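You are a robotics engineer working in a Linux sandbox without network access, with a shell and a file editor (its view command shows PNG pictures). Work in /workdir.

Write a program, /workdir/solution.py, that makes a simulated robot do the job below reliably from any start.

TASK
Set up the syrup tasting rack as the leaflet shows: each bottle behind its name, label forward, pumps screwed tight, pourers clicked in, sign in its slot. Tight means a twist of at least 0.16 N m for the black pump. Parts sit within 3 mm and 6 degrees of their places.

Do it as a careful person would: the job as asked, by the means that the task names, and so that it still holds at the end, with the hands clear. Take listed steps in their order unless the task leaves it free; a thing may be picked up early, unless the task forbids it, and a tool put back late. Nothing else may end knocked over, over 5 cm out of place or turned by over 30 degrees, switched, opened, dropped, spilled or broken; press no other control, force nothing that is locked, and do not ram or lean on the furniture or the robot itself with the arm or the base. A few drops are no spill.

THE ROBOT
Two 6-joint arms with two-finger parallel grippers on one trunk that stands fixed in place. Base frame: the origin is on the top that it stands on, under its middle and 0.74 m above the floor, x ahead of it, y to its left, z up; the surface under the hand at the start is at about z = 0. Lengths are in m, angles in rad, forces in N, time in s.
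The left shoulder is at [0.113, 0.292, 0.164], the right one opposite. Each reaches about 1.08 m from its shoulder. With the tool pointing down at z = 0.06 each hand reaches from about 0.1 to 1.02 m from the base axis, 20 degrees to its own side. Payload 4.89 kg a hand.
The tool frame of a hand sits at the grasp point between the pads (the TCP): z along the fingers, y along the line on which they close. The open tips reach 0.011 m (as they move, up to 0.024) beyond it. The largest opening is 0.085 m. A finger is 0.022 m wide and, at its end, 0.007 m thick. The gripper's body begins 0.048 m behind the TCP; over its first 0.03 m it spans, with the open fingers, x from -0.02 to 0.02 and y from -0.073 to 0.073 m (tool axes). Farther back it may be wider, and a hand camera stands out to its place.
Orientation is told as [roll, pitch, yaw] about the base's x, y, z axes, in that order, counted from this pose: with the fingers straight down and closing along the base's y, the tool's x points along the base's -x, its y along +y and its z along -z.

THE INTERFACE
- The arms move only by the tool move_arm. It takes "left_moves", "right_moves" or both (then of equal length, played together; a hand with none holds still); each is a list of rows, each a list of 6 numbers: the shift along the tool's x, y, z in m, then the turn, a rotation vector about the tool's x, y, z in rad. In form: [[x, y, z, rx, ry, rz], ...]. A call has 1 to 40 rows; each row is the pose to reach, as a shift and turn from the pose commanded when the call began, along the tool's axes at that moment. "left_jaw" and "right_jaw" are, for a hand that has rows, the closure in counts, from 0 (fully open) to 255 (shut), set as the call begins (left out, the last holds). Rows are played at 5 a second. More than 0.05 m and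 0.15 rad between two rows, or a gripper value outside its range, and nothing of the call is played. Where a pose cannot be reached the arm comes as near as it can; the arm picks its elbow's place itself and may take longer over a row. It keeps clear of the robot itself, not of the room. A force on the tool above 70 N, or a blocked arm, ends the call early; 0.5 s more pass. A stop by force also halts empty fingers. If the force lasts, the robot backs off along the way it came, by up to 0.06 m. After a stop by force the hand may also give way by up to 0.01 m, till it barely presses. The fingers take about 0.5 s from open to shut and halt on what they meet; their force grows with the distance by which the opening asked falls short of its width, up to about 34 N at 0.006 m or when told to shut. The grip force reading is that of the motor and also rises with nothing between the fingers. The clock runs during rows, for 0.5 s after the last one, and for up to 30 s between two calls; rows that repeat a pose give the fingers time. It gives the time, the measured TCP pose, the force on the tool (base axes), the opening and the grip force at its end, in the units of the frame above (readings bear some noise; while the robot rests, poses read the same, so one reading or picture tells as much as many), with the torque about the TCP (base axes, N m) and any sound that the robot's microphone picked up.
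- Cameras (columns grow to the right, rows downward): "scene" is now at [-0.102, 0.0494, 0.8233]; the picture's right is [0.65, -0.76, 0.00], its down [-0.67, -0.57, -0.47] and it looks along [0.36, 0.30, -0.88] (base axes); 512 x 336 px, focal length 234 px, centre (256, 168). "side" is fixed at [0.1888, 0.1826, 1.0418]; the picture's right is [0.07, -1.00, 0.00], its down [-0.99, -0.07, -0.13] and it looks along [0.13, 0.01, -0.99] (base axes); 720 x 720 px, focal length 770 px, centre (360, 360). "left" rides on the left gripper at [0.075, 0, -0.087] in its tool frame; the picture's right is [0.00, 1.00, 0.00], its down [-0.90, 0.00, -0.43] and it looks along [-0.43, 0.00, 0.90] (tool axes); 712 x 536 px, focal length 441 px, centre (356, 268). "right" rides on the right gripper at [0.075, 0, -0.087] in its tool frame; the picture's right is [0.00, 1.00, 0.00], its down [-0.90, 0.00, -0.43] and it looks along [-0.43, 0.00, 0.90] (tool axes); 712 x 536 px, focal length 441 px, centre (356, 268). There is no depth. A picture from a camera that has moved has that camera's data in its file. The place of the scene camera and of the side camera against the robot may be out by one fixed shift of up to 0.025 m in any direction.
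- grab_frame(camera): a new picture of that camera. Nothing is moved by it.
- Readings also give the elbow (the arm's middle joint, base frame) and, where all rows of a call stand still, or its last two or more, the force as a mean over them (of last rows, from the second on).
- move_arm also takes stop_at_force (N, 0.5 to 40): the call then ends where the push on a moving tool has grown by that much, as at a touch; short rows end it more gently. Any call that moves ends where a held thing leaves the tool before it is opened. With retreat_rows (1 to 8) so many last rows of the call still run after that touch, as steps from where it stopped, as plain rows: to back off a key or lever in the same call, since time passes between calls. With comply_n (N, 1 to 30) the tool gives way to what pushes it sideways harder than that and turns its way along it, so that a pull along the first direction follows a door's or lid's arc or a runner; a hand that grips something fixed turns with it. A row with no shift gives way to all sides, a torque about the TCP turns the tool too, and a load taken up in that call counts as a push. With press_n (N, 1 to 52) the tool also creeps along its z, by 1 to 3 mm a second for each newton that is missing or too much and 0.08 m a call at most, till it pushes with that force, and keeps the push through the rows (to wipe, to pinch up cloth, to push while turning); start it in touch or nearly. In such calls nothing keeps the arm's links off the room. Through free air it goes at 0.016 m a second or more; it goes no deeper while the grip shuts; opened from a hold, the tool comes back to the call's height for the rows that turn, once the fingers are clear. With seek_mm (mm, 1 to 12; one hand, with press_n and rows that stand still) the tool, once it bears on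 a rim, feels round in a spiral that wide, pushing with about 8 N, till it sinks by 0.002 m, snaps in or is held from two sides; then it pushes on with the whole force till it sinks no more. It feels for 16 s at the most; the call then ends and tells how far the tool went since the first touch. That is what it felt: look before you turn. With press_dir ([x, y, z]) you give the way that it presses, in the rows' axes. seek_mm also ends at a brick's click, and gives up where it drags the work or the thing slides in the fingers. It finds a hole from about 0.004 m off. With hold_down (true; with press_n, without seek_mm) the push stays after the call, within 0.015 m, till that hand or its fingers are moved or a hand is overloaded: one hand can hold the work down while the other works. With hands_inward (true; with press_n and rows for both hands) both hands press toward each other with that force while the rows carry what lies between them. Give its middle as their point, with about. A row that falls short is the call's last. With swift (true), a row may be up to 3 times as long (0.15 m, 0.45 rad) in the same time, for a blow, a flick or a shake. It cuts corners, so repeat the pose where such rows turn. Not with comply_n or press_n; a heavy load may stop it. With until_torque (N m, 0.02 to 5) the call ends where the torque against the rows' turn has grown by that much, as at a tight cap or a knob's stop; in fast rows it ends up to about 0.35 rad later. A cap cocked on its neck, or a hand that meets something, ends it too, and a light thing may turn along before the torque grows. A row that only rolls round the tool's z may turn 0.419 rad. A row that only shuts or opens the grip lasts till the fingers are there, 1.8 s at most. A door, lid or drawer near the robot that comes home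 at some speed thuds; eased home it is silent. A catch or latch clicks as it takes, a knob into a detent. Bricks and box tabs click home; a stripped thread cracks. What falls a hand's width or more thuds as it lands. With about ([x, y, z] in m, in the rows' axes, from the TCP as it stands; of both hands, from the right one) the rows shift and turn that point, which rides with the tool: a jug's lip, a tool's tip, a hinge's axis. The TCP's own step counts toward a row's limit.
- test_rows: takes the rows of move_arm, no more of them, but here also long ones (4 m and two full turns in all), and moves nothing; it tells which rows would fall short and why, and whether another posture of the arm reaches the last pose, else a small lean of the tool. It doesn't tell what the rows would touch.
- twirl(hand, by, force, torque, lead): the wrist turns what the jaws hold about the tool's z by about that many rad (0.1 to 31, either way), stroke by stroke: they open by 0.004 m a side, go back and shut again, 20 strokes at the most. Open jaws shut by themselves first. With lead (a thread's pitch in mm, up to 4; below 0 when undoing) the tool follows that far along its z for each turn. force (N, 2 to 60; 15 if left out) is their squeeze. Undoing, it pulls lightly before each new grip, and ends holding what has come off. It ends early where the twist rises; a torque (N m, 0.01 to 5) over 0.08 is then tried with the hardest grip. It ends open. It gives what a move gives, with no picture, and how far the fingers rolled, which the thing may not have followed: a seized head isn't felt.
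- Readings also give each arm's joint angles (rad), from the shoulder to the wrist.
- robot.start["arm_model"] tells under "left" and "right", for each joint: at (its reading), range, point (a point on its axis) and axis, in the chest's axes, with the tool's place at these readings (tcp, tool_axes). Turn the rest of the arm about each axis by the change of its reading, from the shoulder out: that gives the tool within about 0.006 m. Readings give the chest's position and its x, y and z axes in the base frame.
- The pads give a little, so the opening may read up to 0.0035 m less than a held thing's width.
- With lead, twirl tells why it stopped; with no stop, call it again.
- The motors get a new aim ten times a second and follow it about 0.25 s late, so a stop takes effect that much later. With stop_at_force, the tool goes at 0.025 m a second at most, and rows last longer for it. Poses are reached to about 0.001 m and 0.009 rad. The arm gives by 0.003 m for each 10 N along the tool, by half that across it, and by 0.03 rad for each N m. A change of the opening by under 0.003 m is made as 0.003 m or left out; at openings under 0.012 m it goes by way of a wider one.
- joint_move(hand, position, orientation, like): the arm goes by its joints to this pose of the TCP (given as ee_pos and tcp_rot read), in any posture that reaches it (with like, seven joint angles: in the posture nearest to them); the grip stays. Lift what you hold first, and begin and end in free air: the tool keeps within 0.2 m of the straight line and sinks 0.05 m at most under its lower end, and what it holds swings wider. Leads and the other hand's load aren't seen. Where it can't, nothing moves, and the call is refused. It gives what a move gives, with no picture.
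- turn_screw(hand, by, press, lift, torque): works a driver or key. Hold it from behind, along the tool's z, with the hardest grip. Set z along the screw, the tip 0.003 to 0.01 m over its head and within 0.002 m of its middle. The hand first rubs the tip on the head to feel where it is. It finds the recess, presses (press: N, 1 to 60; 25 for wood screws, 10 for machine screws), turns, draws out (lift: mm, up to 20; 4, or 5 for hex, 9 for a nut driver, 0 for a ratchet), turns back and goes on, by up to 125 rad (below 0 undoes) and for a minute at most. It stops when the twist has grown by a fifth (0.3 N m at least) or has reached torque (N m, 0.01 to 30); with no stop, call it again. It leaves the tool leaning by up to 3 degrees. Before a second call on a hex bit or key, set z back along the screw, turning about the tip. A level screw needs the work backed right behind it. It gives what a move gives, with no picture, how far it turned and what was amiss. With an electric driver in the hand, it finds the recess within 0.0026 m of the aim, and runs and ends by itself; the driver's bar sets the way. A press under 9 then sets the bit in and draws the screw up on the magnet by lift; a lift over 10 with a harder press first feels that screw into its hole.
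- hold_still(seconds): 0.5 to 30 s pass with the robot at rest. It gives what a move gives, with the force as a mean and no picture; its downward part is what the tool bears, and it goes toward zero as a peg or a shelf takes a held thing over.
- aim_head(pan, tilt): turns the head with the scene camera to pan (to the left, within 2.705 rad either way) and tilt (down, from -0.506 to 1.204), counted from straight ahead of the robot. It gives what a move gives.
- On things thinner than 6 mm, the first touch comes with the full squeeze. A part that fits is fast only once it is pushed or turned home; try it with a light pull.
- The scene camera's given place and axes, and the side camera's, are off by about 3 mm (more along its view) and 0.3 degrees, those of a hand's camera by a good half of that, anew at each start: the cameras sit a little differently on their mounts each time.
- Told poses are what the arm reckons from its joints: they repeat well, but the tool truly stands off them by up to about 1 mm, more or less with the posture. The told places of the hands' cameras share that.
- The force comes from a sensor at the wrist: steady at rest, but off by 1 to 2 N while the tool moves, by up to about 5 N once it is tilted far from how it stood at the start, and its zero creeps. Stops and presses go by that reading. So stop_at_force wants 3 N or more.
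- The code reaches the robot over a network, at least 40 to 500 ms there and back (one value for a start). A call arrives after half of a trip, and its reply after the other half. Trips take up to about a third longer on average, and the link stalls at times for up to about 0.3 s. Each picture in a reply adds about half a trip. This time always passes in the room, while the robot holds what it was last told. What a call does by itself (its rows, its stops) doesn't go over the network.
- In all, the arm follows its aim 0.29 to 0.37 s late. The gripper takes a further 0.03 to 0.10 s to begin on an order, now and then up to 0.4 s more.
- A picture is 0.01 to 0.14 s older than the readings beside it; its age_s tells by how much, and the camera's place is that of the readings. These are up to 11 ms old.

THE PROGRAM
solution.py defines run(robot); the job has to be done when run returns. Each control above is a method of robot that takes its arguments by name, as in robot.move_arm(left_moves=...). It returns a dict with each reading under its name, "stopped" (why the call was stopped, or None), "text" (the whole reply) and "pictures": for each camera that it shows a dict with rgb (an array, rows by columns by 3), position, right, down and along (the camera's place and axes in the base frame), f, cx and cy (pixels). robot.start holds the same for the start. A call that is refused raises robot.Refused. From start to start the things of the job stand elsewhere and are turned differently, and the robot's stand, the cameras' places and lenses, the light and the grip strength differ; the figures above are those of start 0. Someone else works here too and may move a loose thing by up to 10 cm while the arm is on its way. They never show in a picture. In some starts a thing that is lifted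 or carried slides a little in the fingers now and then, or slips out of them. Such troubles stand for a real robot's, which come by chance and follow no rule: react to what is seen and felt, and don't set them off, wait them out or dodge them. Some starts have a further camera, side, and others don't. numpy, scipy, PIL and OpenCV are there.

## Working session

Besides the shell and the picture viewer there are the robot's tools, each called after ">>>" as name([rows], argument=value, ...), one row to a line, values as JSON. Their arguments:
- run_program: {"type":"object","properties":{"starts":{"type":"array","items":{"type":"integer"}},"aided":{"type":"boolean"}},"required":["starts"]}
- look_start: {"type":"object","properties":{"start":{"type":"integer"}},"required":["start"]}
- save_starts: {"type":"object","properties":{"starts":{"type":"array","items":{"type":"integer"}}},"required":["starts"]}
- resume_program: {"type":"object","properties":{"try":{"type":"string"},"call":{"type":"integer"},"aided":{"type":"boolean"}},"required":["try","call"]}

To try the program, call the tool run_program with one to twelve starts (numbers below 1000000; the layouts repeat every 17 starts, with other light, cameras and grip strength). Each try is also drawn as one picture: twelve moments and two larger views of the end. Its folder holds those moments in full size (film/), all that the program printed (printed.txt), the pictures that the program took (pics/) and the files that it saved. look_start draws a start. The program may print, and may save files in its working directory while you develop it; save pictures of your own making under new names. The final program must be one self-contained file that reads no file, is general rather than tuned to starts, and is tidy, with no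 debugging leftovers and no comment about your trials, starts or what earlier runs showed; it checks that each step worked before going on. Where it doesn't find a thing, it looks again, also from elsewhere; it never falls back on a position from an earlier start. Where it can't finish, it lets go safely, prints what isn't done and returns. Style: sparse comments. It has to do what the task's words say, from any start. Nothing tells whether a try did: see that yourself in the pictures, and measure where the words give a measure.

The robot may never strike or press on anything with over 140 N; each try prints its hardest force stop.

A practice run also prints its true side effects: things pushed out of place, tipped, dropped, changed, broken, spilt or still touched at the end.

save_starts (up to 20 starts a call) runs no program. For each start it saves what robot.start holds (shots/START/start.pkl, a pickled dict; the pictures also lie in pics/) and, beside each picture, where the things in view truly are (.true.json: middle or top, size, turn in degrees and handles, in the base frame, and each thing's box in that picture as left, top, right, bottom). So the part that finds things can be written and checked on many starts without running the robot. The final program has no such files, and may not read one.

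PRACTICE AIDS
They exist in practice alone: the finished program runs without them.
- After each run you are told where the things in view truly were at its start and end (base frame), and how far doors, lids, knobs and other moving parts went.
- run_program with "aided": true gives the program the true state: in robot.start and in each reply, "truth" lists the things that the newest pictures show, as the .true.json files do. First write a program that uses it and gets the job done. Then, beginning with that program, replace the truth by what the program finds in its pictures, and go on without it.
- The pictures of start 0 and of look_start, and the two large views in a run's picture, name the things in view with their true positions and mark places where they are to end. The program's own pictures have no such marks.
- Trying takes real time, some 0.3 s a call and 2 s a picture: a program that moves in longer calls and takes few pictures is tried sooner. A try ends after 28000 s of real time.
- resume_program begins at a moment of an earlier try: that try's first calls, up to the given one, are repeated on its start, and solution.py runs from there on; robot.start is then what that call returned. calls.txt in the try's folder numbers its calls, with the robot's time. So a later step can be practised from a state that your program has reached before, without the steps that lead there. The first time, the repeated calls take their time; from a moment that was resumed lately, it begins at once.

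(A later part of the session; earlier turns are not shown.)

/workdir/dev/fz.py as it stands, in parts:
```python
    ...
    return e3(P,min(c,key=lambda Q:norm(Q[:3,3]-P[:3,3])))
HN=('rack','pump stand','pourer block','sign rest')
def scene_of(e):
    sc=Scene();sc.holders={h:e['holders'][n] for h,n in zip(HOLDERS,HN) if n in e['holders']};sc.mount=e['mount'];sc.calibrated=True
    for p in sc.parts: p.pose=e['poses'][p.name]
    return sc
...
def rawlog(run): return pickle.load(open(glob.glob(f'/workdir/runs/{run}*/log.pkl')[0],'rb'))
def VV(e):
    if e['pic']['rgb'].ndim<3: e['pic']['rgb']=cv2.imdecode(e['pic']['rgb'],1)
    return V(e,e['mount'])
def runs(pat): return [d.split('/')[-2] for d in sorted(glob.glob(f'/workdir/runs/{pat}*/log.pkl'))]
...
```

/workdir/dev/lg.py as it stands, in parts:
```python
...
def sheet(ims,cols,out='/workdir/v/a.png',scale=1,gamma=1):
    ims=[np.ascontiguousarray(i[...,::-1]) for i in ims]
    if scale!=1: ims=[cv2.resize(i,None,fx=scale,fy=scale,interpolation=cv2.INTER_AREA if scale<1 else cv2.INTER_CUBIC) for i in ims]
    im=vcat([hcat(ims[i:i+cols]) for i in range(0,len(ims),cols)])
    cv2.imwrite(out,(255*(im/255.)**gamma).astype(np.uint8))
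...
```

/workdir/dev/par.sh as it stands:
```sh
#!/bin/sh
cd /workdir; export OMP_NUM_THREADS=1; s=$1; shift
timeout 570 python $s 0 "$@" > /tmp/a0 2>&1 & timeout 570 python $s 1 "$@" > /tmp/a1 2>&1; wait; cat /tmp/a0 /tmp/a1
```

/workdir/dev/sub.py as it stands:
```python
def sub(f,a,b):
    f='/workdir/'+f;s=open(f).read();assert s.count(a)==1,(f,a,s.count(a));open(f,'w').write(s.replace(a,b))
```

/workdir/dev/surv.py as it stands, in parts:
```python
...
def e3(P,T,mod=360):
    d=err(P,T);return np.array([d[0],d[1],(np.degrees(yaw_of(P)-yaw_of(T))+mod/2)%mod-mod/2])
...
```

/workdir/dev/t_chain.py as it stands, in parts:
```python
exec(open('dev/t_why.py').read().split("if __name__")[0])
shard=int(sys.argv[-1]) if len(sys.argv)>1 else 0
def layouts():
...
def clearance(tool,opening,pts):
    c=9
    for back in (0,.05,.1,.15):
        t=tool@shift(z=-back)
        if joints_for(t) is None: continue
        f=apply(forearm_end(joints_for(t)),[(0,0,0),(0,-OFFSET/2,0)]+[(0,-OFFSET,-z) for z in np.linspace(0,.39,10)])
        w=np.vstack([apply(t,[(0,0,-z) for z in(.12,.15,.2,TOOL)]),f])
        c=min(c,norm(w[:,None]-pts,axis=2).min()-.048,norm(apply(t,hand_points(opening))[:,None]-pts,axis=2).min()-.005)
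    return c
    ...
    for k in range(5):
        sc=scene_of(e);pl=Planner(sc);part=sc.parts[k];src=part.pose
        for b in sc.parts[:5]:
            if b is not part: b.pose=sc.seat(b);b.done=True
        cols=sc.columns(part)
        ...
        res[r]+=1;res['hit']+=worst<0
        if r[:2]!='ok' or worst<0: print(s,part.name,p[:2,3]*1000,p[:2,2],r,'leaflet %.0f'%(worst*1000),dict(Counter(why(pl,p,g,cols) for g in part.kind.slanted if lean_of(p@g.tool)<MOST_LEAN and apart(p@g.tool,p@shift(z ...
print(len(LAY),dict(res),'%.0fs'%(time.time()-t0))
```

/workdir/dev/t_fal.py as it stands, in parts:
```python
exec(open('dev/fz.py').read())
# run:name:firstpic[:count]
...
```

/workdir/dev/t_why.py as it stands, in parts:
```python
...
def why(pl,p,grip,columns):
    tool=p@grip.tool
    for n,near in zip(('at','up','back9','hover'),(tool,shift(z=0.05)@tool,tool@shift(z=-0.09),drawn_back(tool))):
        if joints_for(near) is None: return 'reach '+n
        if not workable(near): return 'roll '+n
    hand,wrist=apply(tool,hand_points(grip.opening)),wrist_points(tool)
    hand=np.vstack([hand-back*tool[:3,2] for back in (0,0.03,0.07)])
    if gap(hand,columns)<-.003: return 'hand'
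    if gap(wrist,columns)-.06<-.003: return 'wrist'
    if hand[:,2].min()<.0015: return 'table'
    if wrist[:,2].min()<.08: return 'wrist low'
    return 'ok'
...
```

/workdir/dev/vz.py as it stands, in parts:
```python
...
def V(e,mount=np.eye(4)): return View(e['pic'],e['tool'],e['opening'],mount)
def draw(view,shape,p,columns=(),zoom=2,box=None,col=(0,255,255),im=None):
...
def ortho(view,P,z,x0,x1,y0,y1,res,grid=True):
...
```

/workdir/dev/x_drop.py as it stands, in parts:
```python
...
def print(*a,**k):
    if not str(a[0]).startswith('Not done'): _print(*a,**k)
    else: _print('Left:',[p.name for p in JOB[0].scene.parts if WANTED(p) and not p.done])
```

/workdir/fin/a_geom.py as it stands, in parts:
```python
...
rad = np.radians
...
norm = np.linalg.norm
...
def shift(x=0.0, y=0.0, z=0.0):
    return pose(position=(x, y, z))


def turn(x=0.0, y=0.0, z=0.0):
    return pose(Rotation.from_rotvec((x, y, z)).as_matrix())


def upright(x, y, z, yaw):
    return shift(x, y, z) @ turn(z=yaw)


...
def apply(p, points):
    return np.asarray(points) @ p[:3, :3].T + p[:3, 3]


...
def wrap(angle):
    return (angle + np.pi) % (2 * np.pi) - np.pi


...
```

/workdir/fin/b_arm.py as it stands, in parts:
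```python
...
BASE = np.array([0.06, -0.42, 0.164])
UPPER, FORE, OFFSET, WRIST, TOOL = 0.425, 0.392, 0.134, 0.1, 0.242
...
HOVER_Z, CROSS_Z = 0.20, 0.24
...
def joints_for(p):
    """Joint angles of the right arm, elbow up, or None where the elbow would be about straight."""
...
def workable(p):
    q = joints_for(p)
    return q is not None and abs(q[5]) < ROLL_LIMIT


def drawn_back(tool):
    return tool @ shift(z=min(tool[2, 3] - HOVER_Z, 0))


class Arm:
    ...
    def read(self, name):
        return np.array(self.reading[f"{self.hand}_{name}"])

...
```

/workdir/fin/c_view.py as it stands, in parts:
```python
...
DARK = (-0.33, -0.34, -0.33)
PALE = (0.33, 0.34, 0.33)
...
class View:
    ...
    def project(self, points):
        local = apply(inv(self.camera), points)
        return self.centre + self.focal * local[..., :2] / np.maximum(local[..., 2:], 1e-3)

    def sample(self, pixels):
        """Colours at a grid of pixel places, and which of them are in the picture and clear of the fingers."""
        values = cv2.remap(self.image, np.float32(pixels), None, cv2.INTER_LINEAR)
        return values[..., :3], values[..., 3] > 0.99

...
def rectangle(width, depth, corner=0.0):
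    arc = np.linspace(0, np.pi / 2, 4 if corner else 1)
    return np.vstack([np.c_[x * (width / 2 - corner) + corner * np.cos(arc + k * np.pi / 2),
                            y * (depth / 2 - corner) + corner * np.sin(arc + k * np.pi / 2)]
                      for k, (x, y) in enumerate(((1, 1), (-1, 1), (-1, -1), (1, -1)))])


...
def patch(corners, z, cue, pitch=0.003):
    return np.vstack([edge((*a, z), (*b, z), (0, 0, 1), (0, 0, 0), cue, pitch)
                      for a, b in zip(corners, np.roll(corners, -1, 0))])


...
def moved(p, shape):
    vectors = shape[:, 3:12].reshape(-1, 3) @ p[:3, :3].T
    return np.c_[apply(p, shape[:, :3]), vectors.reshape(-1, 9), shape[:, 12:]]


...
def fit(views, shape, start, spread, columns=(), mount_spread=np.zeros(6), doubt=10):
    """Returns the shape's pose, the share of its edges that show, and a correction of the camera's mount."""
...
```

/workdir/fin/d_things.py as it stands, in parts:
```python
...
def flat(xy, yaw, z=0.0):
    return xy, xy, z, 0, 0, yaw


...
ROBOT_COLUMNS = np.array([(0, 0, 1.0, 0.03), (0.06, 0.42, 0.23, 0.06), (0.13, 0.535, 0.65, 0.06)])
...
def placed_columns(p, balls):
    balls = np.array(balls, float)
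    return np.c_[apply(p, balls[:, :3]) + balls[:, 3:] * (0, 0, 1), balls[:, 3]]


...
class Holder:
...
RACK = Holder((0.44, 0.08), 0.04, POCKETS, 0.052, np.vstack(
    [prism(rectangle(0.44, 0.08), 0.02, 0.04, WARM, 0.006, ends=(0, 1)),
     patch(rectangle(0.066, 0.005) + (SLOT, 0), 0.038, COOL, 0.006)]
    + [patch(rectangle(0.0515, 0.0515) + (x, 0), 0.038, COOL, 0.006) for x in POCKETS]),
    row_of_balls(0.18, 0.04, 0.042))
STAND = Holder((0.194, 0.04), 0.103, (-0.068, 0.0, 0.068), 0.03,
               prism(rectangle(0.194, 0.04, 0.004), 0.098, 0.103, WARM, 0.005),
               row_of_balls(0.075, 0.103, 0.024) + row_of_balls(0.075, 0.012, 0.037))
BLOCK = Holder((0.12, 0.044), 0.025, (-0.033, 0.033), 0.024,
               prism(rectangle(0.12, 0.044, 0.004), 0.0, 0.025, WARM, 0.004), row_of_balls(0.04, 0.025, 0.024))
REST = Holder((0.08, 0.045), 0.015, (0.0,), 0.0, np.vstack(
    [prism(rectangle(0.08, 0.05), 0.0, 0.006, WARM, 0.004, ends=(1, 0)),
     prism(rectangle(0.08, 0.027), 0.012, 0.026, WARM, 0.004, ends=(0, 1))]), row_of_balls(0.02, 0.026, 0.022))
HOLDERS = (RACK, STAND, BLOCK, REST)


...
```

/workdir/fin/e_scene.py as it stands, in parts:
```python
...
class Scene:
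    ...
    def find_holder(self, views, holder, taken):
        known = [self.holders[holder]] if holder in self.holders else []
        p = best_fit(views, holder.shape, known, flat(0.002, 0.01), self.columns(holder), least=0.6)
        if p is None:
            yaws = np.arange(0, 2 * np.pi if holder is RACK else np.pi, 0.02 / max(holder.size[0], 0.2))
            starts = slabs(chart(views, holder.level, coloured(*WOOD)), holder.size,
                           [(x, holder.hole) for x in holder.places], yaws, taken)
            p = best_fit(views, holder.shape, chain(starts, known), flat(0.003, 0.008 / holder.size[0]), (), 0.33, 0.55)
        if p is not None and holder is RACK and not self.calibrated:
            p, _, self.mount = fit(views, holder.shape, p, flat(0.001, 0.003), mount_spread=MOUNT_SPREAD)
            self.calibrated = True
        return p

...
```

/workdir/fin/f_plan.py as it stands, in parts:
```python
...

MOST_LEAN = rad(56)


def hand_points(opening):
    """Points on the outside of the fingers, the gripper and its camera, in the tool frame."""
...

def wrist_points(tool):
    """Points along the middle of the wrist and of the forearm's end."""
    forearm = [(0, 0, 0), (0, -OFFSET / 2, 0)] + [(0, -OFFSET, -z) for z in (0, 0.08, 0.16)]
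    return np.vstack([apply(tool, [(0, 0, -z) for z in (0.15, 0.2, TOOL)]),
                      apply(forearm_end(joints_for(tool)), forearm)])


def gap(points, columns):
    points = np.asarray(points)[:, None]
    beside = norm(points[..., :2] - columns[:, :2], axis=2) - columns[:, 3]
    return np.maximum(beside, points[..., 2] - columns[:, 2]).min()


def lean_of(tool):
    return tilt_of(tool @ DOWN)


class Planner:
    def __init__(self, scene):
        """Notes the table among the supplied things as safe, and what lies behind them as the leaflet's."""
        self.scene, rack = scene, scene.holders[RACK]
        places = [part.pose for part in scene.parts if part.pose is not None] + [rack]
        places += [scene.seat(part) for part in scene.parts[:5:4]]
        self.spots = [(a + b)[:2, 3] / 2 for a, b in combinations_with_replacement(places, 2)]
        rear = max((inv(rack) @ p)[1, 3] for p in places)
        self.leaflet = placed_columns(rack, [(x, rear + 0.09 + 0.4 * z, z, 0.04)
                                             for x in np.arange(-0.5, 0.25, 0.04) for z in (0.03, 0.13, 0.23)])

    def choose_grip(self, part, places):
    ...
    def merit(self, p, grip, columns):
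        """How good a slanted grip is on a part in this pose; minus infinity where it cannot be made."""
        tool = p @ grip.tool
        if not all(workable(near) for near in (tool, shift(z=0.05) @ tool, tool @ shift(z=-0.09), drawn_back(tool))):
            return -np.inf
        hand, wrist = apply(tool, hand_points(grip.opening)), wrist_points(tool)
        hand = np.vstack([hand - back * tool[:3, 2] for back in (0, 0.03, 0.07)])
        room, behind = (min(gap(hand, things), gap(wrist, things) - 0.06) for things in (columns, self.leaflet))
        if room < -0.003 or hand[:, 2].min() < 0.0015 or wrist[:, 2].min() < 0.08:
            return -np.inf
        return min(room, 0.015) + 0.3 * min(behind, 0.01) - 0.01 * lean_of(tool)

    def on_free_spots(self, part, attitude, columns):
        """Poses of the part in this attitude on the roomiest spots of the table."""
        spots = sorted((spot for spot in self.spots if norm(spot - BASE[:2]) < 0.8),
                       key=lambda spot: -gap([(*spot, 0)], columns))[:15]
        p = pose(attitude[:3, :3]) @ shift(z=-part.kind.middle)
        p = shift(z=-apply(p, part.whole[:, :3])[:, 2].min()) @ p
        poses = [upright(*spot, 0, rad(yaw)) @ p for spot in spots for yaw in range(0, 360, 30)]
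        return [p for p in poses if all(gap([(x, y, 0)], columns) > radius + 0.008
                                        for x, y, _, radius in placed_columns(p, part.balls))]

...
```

```bash
cd /workdir && cat > /tmp/p.py <<'E'
exec(open('dev/sub.py').read())
sub('fin/f_plan.py','''def wrist_points(tool):
    """Points along the middle of the wrist and of the forearm's end."""
    forearm = [(0, 0, 0), (0, -OFFSET / 2, 0)] + [(0, -OFFSET, -z) for z in (0, 0.08, 0.16)]
''','''def arm_points(tool):
    """Points along the middle of the wrist and of the forearm."""
    forearm = [(0, 0, 0), (0, -OFFSET / 2, 0)] + [(0, -OFFSET, -z) for z in np.linspace(0, FORE, 7)]
''')
sub('fin/f_plan.py','''        self.leaflet = placed_columns(rack, [(x, rear + 0.09 + 0.4 * z, z, 0.04)
                                             for x in np.arange(-0.5, 0.25, 0.04) for z in (0.03, 0.13, 0.23)])
''','''        self.leaflet = placed_columns(rack, [(x, max(rear + 0.03, 0.3) + y, z, 0.03) for x in np.arange(-0.48, 0.18, 0.04)
                                             for y, z in LEAFLET_SLOPE])
''')
sub('fin/f_plan.py','''MOST_LEAN = rad(56)
''','''MOST_LEAN = rad(56)
LEAFLET_SLOPE = ((0.03, 0.05), (0.06, 0.14), (0.1, 0.24), (0.15, 0.24), (0.2, 0.24))
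''')
sub('fin/f_plan.py','''        if not all(workable(near) for near in (tool, shift(z=0.05) @ tool, tool @ shift(z=-0.09), drawn_back(tool))):
            return -np.inf
        hand, wrist = apply(tool, hand_points(grip.opening)), wrist_points(tool)
        hand = np.vstack([hand - back * tool[:3, 2] for back in (0, 0.03, 0.07)])
        room, behind = (min(gap(hand, things), gap(wrist, things) - 0.06) for things in (columns, self.leaflet))
        if room < -0.003 or hand[:, 2].min() < 0.0015 or wrist[:, 2].min() < 0.08:
            return -np.inf
        return min(room, 0.015) + 0.3 * min(behind, 0.01) - 0.01 * lean_of(tool)
''','''        way = (tool, tool @ shift(z=-0.07), drawn_back(tool))
        if not all(workable(near) for near in (*way, shift(z=0.05) @ tool)):
            return -np.inf
        hand = np.vstack([apply(tool @ shift(z=-back), hand_points(grip.opening)) for back in (0, 0.03, 0.07)])
        arm = np.vstack([arm_points(near) for near in way])
        room, behind = (min(gap(hand, things), gap(arm, things) - 0.055) for things in (columns, self.leaflet))
        if min(room, behind) < -0.003 or hand[:, 2].min() < 0.0015 or arm[:, 2].min() < 0.08:
            return -np.inf
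        return min(room, 0.015) + 0.2 * min(behind, 0.03) - 0.01 * lean_of(tool)
''')
sub('dev/t_why.py','wrist_points(tool)','arm_points(tool)')
sub('dev/t_why.py',"""    if hand[:,2]""","""    if min(gap(hand,pl.leaflet),gap(wrist,pl.leaflet)-.055)<-.003: return 'leaflet'
    if hand[:,2]""")
sub('dev/t_chain.py','shard=int(sys.argv[-1])','shard=int(sys.argv[1])')
E
python /tmp/p.py; dev/par.sh dev/t_chain.py | cut -c1-200
```

```text
0 rose [354.4 336.2] [-0.4  0.9] none0 leaflet 9000 {'hand': 18, 'reach at': 12, 'reach back9': 2, 'reach hover': 2}
1 mint [474.2 162.4] [0.5 0.8] none0 leaflet 9000 {'reach at': 6, 'reach hover': 4, 'roll at': 1, 'reach up': 2, 'leaflet': 10, 'reach back9': 2, 'table': 2, 'roll back9': 1, 'wrist': 6}
1 blueberry [493.8 362.5] [0.9 0.4] none0 leaflet 9000 {'reach at': 20, 'roll back9': 1, 'leaflet': 7, 'ok': 6}
2 mango [408.7 142.5] [ 0.6 -0.8] none0 leaflet 9000 {'reach hover': 4, 'reach back9': 6, 'hand': 24}
2 caramel [480.1  54.7] [-0.6 -0.8] none0 leaflet 9000 {'hand': 18, 'roll back9': 1, 'roll at': 2, 'leaflet': 12, 'reach hover': 1}
3 mint [492.1 179.9] [0. 1.] none0 leaflet 9000 {'reach at': 6, 'reach back9': 2, 'reach hover': 4, 'leaflet': 8, 'reach up': 2, 'table': 3, 'wrist': 6, 'roll at': 1, 'hand': 2}
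3 blueberry [457.9 351.7] [-0.7  0.7] none0 leaflet 9000 {'reach at': 14, 'reach up': 2, 'reach hover': 2, 'hand': 5, 'wrist': 5, 'ok': 2, 'leaflet': 4}
4 caramel [500.1 151.2] [0. 1.] none0 leaflet 9000 {'table': 3, 'wrist': 6, 'reach at': 6, 'reach back9': 4, 'leaflet': 12, 'roll back9': 1, 'hand': 2}
5 blueberry [419.6 338.6] [-0.4  0.9] none0 leaflet 9000 {'hand': 12, 'reach at': 16, 'reach hover': 2, 'leaflet': 4}
6 caramel [552.7 249.1] [ 1.  -0.2] none0 leaflet 9000 {'reach at': 14, 'reach back9': 2, 'leaflet': 13, 'roll hover': 1, 'wrist': 4}
7 mint [468.9 254. ] [0.3 1. ] none0 leaflet 9000 {'reach at': 10, 'reach hover': 1, 'table': 1, 'reach up': 2, 'leaflet': 8, 'reach back9': 2, 'roll at': 1, 'roll back9': 1, 'wrist': 7, 'hand': 1}
7 blueberry [453.7 368.9] [ 1. -0.] none0 leaflet 9000 {'reach at': 16, 'reach back9': 2, 'leaflet': 4, 'wrist': 8, 'ok': 4}
8 rose [408.3 303.5] [ 0.1 -1. ] none0 leaflet 9000 {'leaflet': 6, 'reach back9': 4, 'hand': 6, 'ok': 4, 'wrist': 7, 'reach at': 6, 'roll at': 1}
8 mango [336.7 177.5] [-0.8 -0.6] none0 leaflet 9000 {'hand': 25, 'roll hover': 1, 'roll back9': 1, 'roll at': 1, 'reach hover': 4, 'reach back9': 2}
8 caramel [538.4 289. ] [0.9 0.5] none0 leaflet 9000 {'reach at': 16, 'reach back9': 2, 'roll at': 1, 'roll back9': 1, 'reach hover': 1, 'leaflet': 7, 'wrist': 4, 'table': 2}
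9 blueberry [506.3 365.6] [0.6 0.8] none0 leaflet 9000 {'reach at': 20, 'roll at': 5, 'roll hover': 2, 'reach hover': 1, 'hand': 1, 'ok': 3, 'leaflet': 2}
10 rose [389.1 226. ] [ 0.3 -1. ] none0 leaflet 9000 {'leaflet': 4, 'reach back9': 6, 'hand': 13, 'wrist': 3, 'ok': 6, 'reach at': 2}
10 mango [373.3 233.1] [0.8 0.6] none0 leaflet 9000 {'reach at': 6, 'reach back9': 4, 'ok': 6, 'reach hover': 2, 'leaflet': 2, 'roll at': 1, 'wrist': 3, 'hand': 9, 'roll hover': 1}
10 caramel [543.7 167.6] [-0.6 -0.8] none0 leaflet 9000 {'hand': 6, 'wrist': 2, 'leaflet': 12, 'roll back9': 1, 'roll at': 1, 'reach back9': 6, 'reach at': 2, 'table': 2, 'reach hover': 2}
11 blueberry [496.8 474.3] [0.8 0.6] none0 leaflet 9000 {'reach at': 28, 'wrist': 2, 'leaflet': 4}
12 mango [423.6 184.2] [1.  0.2] none0 leaflet 9000 {'reach back9': 4, 'reach hover': 4, 'leaflet': 6, 'roll at': 1, 'roll back9': 1, 'wrist': 5, 'reach at': 4, 'hand': 5, 'ok': 4}
12 caramel [527.3 365.8] [1.  0.1] none0 leaflet 9000 {'reach at': 20, 'leaflet': 6, 'ok': 4, 'wrist': 4}
13 mint [448.5 126.8] [0.9 0.4] none0 leaflet 9000 {'reach at': 2, 'reach back9': 4, 'reach hover': 4, 'leaflet': 12, 'roll at': 1, 'hand': 7, 'wrist': 3, 'roll hover': 1}
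14 mango [364.3 211.3] [-0. -1.] none0 leaflet 9000 {'hand': 21, 'leaflet': 5, 'reach hover': 2, 'reach back9': 4, 'roll back9': 1, 'roll at': 1}
16 rose [472.6 256.9] [ 0.9 -0.5] none0 leaflet 9000 {'reach at': 10, 'reach hover': 2, 'leaflet': 8, 'wrist': 8, 'ok': 6}
17 {'none0': 25, 'hit': np.int64(0), 'ok2': 18} 34s
1 rose [400.7 236.1] [-0.2 -1. ] none0 leaflet 9000 {'leaflet': 12, 'wrist': 7, 'hand': 4, 'reach back9': 4, 'reach at': 2, 'ok': 2, 'reach hover': 2, 'roll at': 1}
1 caramel [485.1 232.6] [-0.8 -0.5] none0 leaflet 9000 {'wrist': 10, 'leaflet': 10, 'reach hover': 4, 'roll back9': 1, 'roll at': 1, 'reach back9': 4, 'reach at': 4}
2 mint [472.6 145. ] [ 0.3 -0.9] none0 leaflet 9000 {'leaflet': 10, 'hand': 9, 'reach hover': 2, 'reach back9': 4, 'ok': 6, 'wrist': 1, 'reach up': 2}
2 blueberry [463.6 361.7] [-0.1  1. ] none0 leaflet 9000 {'reach at': 18, 'table': 2, 'wrist': 1, 'hand': 5, 'ok': 4, 'leaflet': 2, 'reach up': 2}
3 caramel [569.1 283. ] [0.4 0.9] none0 leaflet 9000 {'reach at': 18, 'reach hover': 1, 'roll back9': 1, 'leaflet': 8, 'wrist': 4, 'table': 2}
4 blueberry [416.8 423.4] [-0.5  0.8] none0 leaflet 9000 {'reach hover': 2, 'hand': 14, 'reach at': 18}
5 rose [360.1 236.1] [-0.  1.] none0 leaflet 9000 {'reach hover': 1, 'hand': 11, 'reach at': 6, 'reach back9': 4, 'roll at': 1, 'roll hover': 1, 'ok': 2, 'leaflet': 6, 'wrist': 2}
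5 caramel [482.6 178.6] [0.9 0.5] none0 leaflet 9000 {'reach at': 6, 'reach back9': 2, 'reach up': 2, 'reach hover': 4, 'leaflet': 10, 'roll at': 1, 'table': 4, 'wrist': 4, 'roll hover': 1}
6 blueberry [513.6 405.1] [0.1 1. ] none0 leaflet 9000 {'reach at': 24, 'wrist': 4, 'reach up': 2, 'leaflet': 4}
7 rose [377.2 290.6] [-0.4  0.9] none0 leaflet 9000 {'reach at': 10, 'reach hover': 4, 'ok': 4, 'hand': 8, 'leaflet': 2, 'wrist': 4, 'reach back9': 2}
7 mango [316.9 294. ] [0.3 1. ] none0 leaflet 9000 {'reach at': 10, 'reach back9': 4, 'hand': 13, 'reach hover': 2, 'roll at': 1, 'leaflet': 2, 'roll hover': 1, 'wrist': 1}
7 caramel [478.4 258.8] [-0.8 -0.6] none0 leaflet 9000 {'hand': 6, 'leaflet': 8, 'wrist': 3, 'table': 2, 'reach hover': 2, 'roll back9': 1, 'roll at': 2, 'reach back9': 4, 'reach at': 6}
8 blueberry [452.5 462.3] [-0.2  1. ] none0 leaflet 9000 {'reach at': 26, 'ok': 2, 'leaflet': 2, 'wrist': 4}
9 caramel [492.4 163.9] [-1.  -0.2] none0 leaflet 9000 {'wrist': 3, 'leaflet': 14, 'hand': 2, 'table': 3, 'reach hover': 4, 'roll hover': 1, 'reach back9': 4, 'reach at': 2, 'roll at': 1}
10 mint [444.3 158.4] [ 0.9 -0.4] none0 leaflet 9000 {'leaflet': 13, 'wrist': 1, 'reach at': 4, 'reach up': 2, 'hand': 10, 'reach back9': 4}
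10 blueberry [489.  341.1] [-0.1  1. ] none0 leaflet 9000 {'reach at': 18, 'hand': 8, 'ok': 2, 'leaflet': 2, 'wrist': 2, 'reach back9': 2}
11 rose [421.2 272.6] [1.  0.1] none0 leaflet 9000 {'reach at': 10, 'reach back9': 4, 'reach hover': 2, 'ok': 6, 'roll back9': 1, 'leaflet': 5, 'wrist': 5, 'hand': 1}
11 mango [413.4 217.4] [1.  0.1] none0 leaflet 9000 {'reach at': 6, 'reach up': 2, 'reach hover': 2, 'leaflet': 8, 'roll at': 1, 'roll hover': 1, 'reach back9': 2, 'hand': 2, 'ok': 4, 'wrist': 6}
11 caramel [512. 256.] [0.7 0.7] none0 leaflet 9000 {'reach at': 14, 'reach back9': 2, 'roll at': 6, 'leaflet': 8, 'roll hover': 1, 'roll back9': 1, 'wrist': 2}
13 mango [369.8 220.1] [ 0.5 -0.9] none0 leaflet 9000 {'leaflet': 6, 'reach hover': 4, 'reach back9': 2, 'hand': 13, 'wrist': 1, 'reach up': 2, 'reach at': 2, 'ok': 4}
13 caramel [548.1 229. ] [0.9 0.3] none0 leaflet 9000 {'reach at': 12, 'leaflet': 12, 'reach up': 2, 'roll at': 1, 'roll hover': 1, 'wrist': 4, 'reach back9': 2}
14 mint [421.7 122.8] [0.9 0.5] none0 leaflet 9000 {'reach at': 2, 'reach back9': 4, 'table': 4, 'reach hover': 2, 'leaflet': 11, 'roll at': 1, 'wrist': 7, 'roll back9': 1, 'hand': 2}
14 blueberry [540.7 351.6] [0.4 0.9] none0 leaflet 9000 {'reach at': 20, 'wrist': 4, 'ok': 4, 'leaflet': 3, 'reach hover': 2, 'roll at': 1}
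15 rose [415.1 268.9] [-1.  -0.3] none0 leaflet 9000 {'hand': 13, 'wrist': 6, 'reach back9': 6, 'leaflet': 1, 'reach hover': 2, 'reach at': 4, 'roll hover': 1, 'roll at': 1}
15 mango [369.  233.5] [0.5 0.9] none0 leaflet 9000 {'reach at': 8, 'reach back9': 2, 'roll at': 5, 'hand': 11, 'reach hover': 3, 'leaflet': 4, 'wrist': 1}
15 caramel [593.2 254.7] [0.9 0.3] none0 leaflet 9000 {'reach at': 16, 'reach back9': 2, 'reach hover': 1, 'leaflet': 3, 'roll at': 1, 'roll hover': 1, 'table': 2, 'wrist': 8}
17 {'ok2': 14, 'hit': np.int64(0), 'none0': 26, 'ok1': 2} 31s
```

```bash
cd /workdir && cat > /tmp/p.py <<'E'
exec(open('dev/sub.py').read())
sub('fin/b_arm.py','''def drawn_back(tool):
    return tool @ shift(z=min(tool[2, 3] - HOVER_Z, 0))
''','''def drawn_back(tool, most=0.11):
    """The tool pose moved toward the height for looking, as steeply as what is between the fingers allows."""
    up = tool[2, :3] * (1, 0, 1)
    return tool @ shift(*up / norm(up) * np.clip(HOVER_Z - tool[2, 3], 0, most))
''')
sub('fin/f_plan.py','''    forearm = [(0, 0, 0), (0, -OFFSET / 2, 0)] + [(0, -OFFSET, -z) for z in np.linspace(0, FORE, 7)]
    return np.vstack([apply(tool, [(0, 0, -z) for z in (0.15, 0.2, TOOL)]),
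''','''    forearm = [(0, -y, 0) for y in (0, 0.07, 0.15)] + [(0, -OFFSET, -z) for z in np.linspace(0.05, FORE, 7)]
    return np.vstack([apply(tool, [(0, 0, -z) for z in (0.11, 0.16, 0.21, 0.26)]),
''')
sub('fin/f_plan.py','''        way = (tool, tool @ shift(z=-0.07), drawn_back(tool))
        if not all(workable(near) for near in (*way, shift(z=0.05) @ tool)):
            return -np.inf
        hand = np.vstack([apply(tool @ shift(z=-back), hand_points(grip.opening)) for back in (0, 0.03, 0.07)])
        arm = np.vstack([arm_points(near) for near in way])
        room, behind = (min(gap(hand, things), gap(arm, things) - 0.055) for things in (columns, self.leaflet))
''','''        way = [drawn_back(tool, most) for most in (0, 0.04, 0.11)]
        if not all(workable(near) for near in (*way, shift(z=0.05) @ tool)):
            return -np.inf
        hand = np.vstack([apply(near, hand_points(grip.opening)) for near in way])
        arm = np.vstack([arm_points(near) for near in way])
        room, behind = (min(gap(hand, things), gap(arm, things) - 0.048) for things in (columns, self.leaflet))
''')
sub('fin/f_plan.py','''        spots = sorted((spot for spot in self.spots if norm(spot - BASE[:2]) < 0.8),
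                       key=lambda spot: -gap([(*spot, 0)], columns))[:15]
''','''        spots = sorted((spot for spot in self.spots if norm(spot - BASE[:2]) < 0.82),
                       key=lambda spot: -gap([(*spot, 0)], columns))[:20]
''')
s=open('dev/t_why.py').read();a=s.index("    for n,near in zip");b=s.index("    if gap(hand,columns)")
s=s[:a]+'''    way=[drawn_back(tool,m) for m in(0,.04,.11)]
    for n,near in zip(('at','4','hover'),way):
        if joints_for(near) is None: return 'reach '+n
        if not workable(near): return 'roll'
    hand=np.vstack([apply(n,hand_points(grip.opening)) for n in way]);wrist=np.vstack([arm_points(n) for n in way])
'''+s[b:].replace('-.06<','-.048<').replace('-.055','-.048')
open('dev/t_why.py','w').write(s)
sub('dev/t_chain.py','''    for back in (0,.05,.1,.15):
        t=tool@shift(z=-back)''','''    for back in (0,.05,.11):
        t=drawn_back(tool,back)''')
sub('dev/t_chain.py',"axis=2).min()-.048","axis=2).min()-.04")
sub('dev/t_chain.py',"part=sc.parts[k];","part=sc.parts[k]\n        if 'true' in sys.argv: pl.leaflet=placed_columns(LF,[(x,-.096+.096*z/.265+.012,z-.008,.02) for x in np.linspace(-.2,.2,14) for z in np.linspace(.02,.265,6)])\n        ")
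sub('dev/t_chain.py',"if r[:2]!='ok' or worst<0:","if 'v' in sys.argv and (r[:2]!='ok' or worst<0):")
E
python /tmp/p.py; dev/par.sh dev/t_chain.py | cut -c1-200;  dev/par.sh dev/t_chain.py true v| cut -c1-200
```

```text
17 {'none0': 19, 'hit': np.int64(0), 'ok2': 22, 'ok1': 2} 59s
17 {'ok2': 19, 'hit': np.int64(0), 'none0': 18, 'ok1': 5} 54s
0 rose [354.4 336.2] [-0.4  0.9] none0 leaflet 9000 {'hand': 18, 'reach at': 12, 'reach hover': 4}
2 mango [408.7 142.5] [ 0.6 -0.8] none0 leaflet 9000 {'leaflet': 2, 'reach hover': 8, 'hand': 24}
2 caramel [480.1  54.7] [-0.6 -0.8] none0 leaflet 9000 {'hand': 18, 'roll': 3, 'leaflet': 13}
8 mango [336.7 177.5] [-0.8 -0.6] none0 leaflet 9000 {'hand': 32, 'roll': 2}
8 caramel [538.4 289. ] [0.9 0.5] none0 leaflet 9000 {'reach at': 16, 'reach hover': 4, 'roll': 2, 'leaflet': 10, 'wrist': 2}
11 blueberry [496.8 474.3] [0.8 0.6] none0 leaflet 9000 {'reach at': 28, 'wrist': 2, 'leaflet': 4}
14 mango [364.3 211.3] [-0. -1.] none0 leaflet 9000 {'hand': 23, 'leaflet': 7, 'reach hover': 2, 'roll': 2}
17 {'none0': 7, 'hit': np.int64(0), 'ok2': 34, 'ok1': 2} 75s
4 blueberry [416.8 423.4] [-0.5  0.8] none0 leaflet 9000 {'hand': 14, 'reach at': 18, 'reach hover': 2}
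5 caramel [482.6 178.6] [0.9 0.5] none0 leaflet 9000 {'reach at': 6, 'reach hover': 2, 'reach 4': 2, 'leaflet': 17, 'roll': 1, 'table': 4, 'wrist': 2}
7 mango [316.9 294. ] [0.3 1. ] none0 leaflet 9000 {'reach at': 10, 'hand': 19, 'roll': 1, 'leaflet': 2, 'wrist': 2}
8 blueberry [452.5 462.3] [-0.2  1. ] none0 leaflet 9000 {'reach at': 26, 'ok': 2, 'leaflet': 2, 'wrist': 4}
15 rose [415.1 268.9] [-1.  -0.3] none0 leaflet 9000 {'hand': 15, 'wrist': 7, 'reach hover': 4, 'reach 4': 2, 'leaflet': 1, 'reach at': 4, 'roll': 1}
15 mango [369.  233.5] [0.5 0.9] none0 leaflet 9000 {'reach at': 8, 'hand': 14, 'roll': 5, 'table': 2, 'leaflet': 4, 'wrist': 1}
17 {'ok2': 31, 'hit': np.int64(0), 'ok1': 5, 'none0': 6} 70s
```

```bash
cd /workdir && cat > /tmp/a.py <<'E'
exec(open('dev/fz.py').read())
L=rawlog('028_start141');ims=[]
lf=[x for e in L[:8] for x in e['truth'] if x['name']=='leaflet'][0];P=upright(*lf['centre'][:2],0,rad(lf['yaw']))
board=moved(P@shift(y=-.096)@turn(x=rad(70)),patch(rectangle(.42,.28)+(0,.14),0,PALE,.006))
for e in L[:6]:
    v=VV(e);ims.append(draw(v,board,np.eye(4),zoom=1,col=(255,0,0)))
sheet(ims,3,scale=.75)
E
python /tmp/a.py
```

```text
(no output)
```

View /workdir/v/a.png

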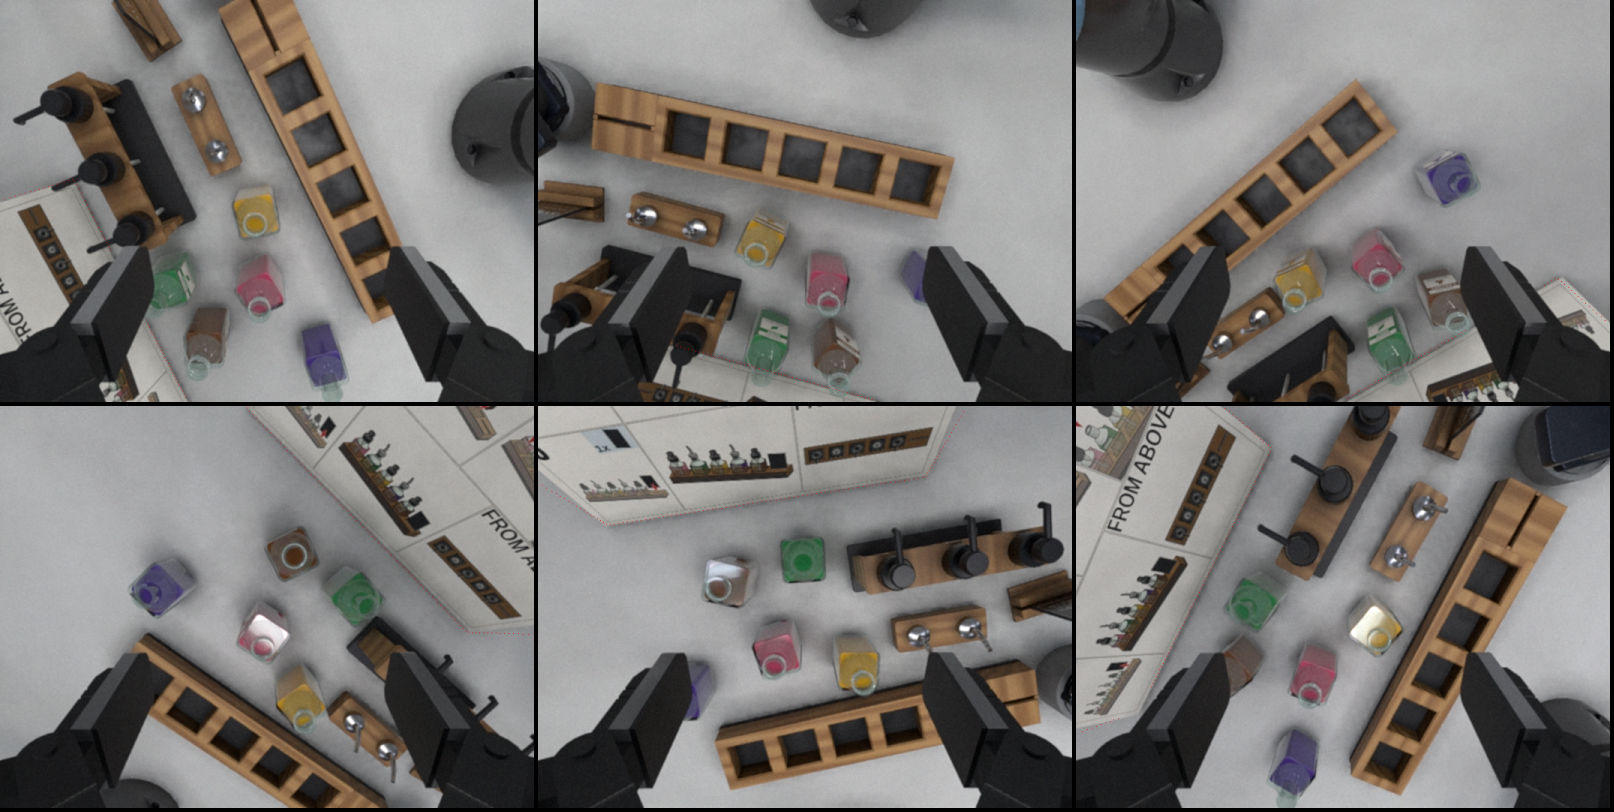

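```bash
cd /workdir && cat > /tmp/a.py <<'E'
exec(open('dev/fz.py').read())
ims=[]
for r in('028_start141','028_start145','027_start136'):
    L=rawlog(r)
    lf=[x for e in L[:8] for x in e['truth'] if x['name']=='leaflet'][0];P=upright(*lf['centre'][:2],0,rad(lf['yaw']))
    B=P@shift(y=-.096)@turn(x=rad(70))
    for k in(3,4):
        ims.append(ortho(VV(L[k]),B,0,-.23,.23,-.01,.13,.0006))
sheet(ims,2)
E
python /tmp/a.py
```

```text
(no output)
```

View /workdir/v/a.png

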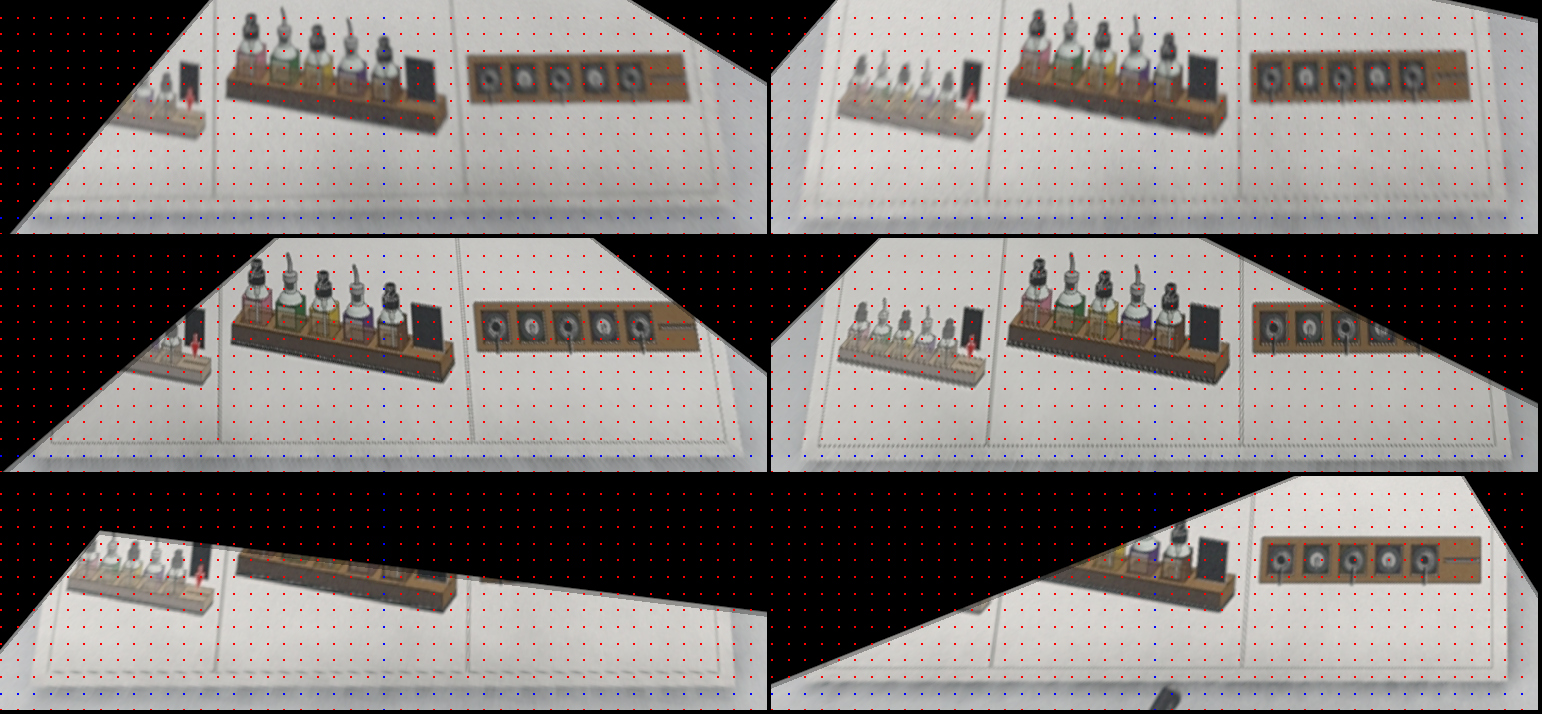

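```bash
cd /workdir && cat > /tmp/a.py <<'E'
exec(open('dev/fz.py').read())
D=[]
for r in('028_start141','028_start145','028_start143','028_start148'):
    L=rawlog(r)
    lf=[x for e in L[:8] for x in e['truth'] if x['name']=='leaflet'][0];P=upright(*lf['centre'][:2],0,rad(lf['yaw']));D.append((P,[VV(L[k]) for k in(3,4,5)]))
X,Y=np.meshgrid(np.arange(-.2,.2,.002),np.arange(.03,.16,.002));best=[]
for ang in np.arange(52,72,1.):
  for y0 in np.arange(-.104,-.088,.002):
    S=[]
    for P,vs in D:
        for v in vs:
            rgb,ok=v.sample(v.project(apply(P@shift(y=y0)@turn(x=rad(ang)),np.dstack([X,Y,0*X]))));g=rgb.mean(2);g=g/np.median(g[ok]) if ok.any() else g;S.append(np.where(ok,g,np.nan))
    best.append((np.nanmean(np.nanvar(S,0)),ang,y0))
best.sort();print(best[:3]);_,ang,y0=best[0]
ims=[ortho(D[k][1][j],D[k][0]@shift(y=y0)@turn(x=rad(ang)),0,-.22,.22,0,.14,.0004) for k,j in((1,1),(0,1))]
sheet(ims,1)
E
python /tmp/a.py 2>&1 | tail -1
```

```text
[(np.float32(0.014614742), np.float64(59.0), np.float64(-0.09999999999999999)), (np.float32(0.014667234), np.float64(58.0), np.float64(-0.102)), (np.float32(0.014891346), np.float64(58.0), np.float64(-0.104))]
```

View /workdir/v/a.png

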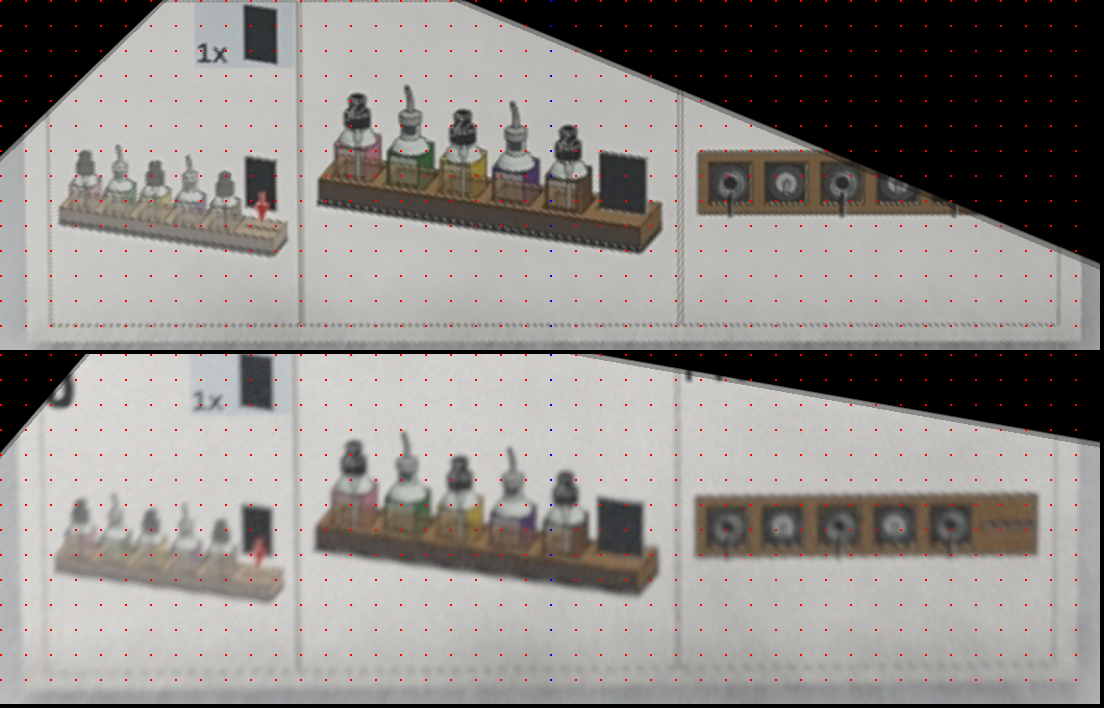

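```bash
cd /workdir && cat > /tmp/p.py <<'E'
exec(open('dev/sub.py').read())
sub('fin/d_things.py','''HOLDERS = (RACK, STAND, BLOCK, REST)
''','''# The leaflet's origin lies under its drawing of the rack from above.
PAGE = shift(z=0.06) @ turn(x=rad(59.5))
LEAFLET = Holder((0.137, 0.012), 0.06, (), 0.0, moved(PAGE, np.vstack(
    [patch(rectangle(0.137, 0.025), 0, DARK, 0.005),
     patch(np.array([(-0.221, 0.001), (-0.221, -0.01), (-0.092, -0.028), (-0.084, -0.02), (-0.084, -0.009)]), 0, DARK, 0.005)])),
    [(*apply(PAGE, (x, y, -0.015)), 0.018) for x in np.linspace(-0.325, 0.07, 15) for y in np.linspace(-0.05, 0.225, 7)])
HOLDERS = (RACK, STAND, BLOCK, REST, LEAFLET)
''')
sub('fin/e_scene.py','''2 * np.pi if holder is RACK else np.pi''','''2 * np.pi if holder in (RACK, LEAFLET) else np.pi''')
sub('dev/fz.py',"'sign rest')\n","'sign rest','leaflet')\n")
sub('dev/wrap.py',"'sign rest')","'sign rest','leaflet')")
E
python /tmp/p.py; cat > dev/t_leaf.py <<'E'
exec(open('dev/fz.py').read())
for r in runs('02[2-8]')[int(sys.argv[1])::2]:
    L=rawlog(r);t=[i for i,e in enumerate(L) if e['tag']=='take']
    if not t: continue
    e=L[t[0]];sc=scene_of(e);es=L[:min(t[0],7)];views=[V(x,e['mount']) for x in es if VV(x)]
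    lf=[x for e in L[:8] for x in e['truth'] if x['name']=='leaflet'][0];T=upright(*lf['centre'][:2],0,rad(lf['yaw']))@shift(.1275,-.065)
    taken=np.vstack([ROBOT_COLUMNS]+[placed_columns(p,h.balls) for h,p in sc.holders.items()])
    t0=time.time();p=sc.find_holder(views,LEAFLET,taken)
    print(r[4:],None if p is None else e3(p,T).round(),'%.2f'%fit(views,LEAFLET.shape,T,flat(.003,.02))[1],end=' | ')
E
dev/par.sh dev/t_leaf.py
```

```text
start111 [-174.    0.   -7.] 0.81 | start113 [-104.    1.    2.] 0.85 | start115 [-1.  3.  0.] 0.89 | start117 [-154.   -4.   -7.] 0.84 | start119 [-155.   -4.   -7.] 0.83 | start121 [-154.   -3.   -7.] 0.83 | start123 [-156.   -4.   -6.] 0.84 | start125 [-155.   -2.   -7.] 0.82 | start127 [-107.    0.    2.] 0.87 | start114 [-153.   -4.   -7.] 0.82 | start129 [-154.   -3.   -8.] 0.80 | start131 [-155.   -4.   -7.] 0.82 | start133 [-1.  2.  0.] 0.87 | start135 [-156.   -4.   -7.] 0.82 | start137 [-152.   -4.   -6.] 0.88 | start139 [-155.   -4.   -6.] 0.85 | start141 [-156.   -4.   -6.] 0.82 | start143 [-155.   -3.   -6.] 0.85 | start145 [-129.  -11.  180.] 0.83 | start147 [-154.   -3.   -6.] 0.86 | start112 [-106.    0.    1.] 0.81 | start114 [-153.   -4.   -7.] 0.82 | start116 [-103.   -1.    3.] 0.84 | start118 [-155.   -4.   -7.] 0.82 | start120 [-148.   -4.   -6.] 0.87 | start122 [-165.   -2.   -7.] 0.84 | start124 [-153.   -3.   -7.] 0.83 | start126 [-154.   -2.   -6.] 0.86 | start128 [-153.   -2.  177.] 0.82 | start115 [-1.  3.  0.] 0.89 | start130 [-154.   -3.   -6.] 0.83 | start132 [-1.  3.  1.] 0.89 | start134 [-154.   -4.   -6.] 0.84 | start136 [-154.   -4.   -7.] 0.83 | start138 [-155.   -3.   -7.] 0.84 | start140 [-178.    0.   -7.] 0.84 | start142 [-155.   -4.   -7.] 0.84 | start144 [-107.    1.    2.] 0.85 | start146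 [-177.   -1.   -8.] 0.78 | start148 [-152.   -4.   -7.] 0.82 | 
```

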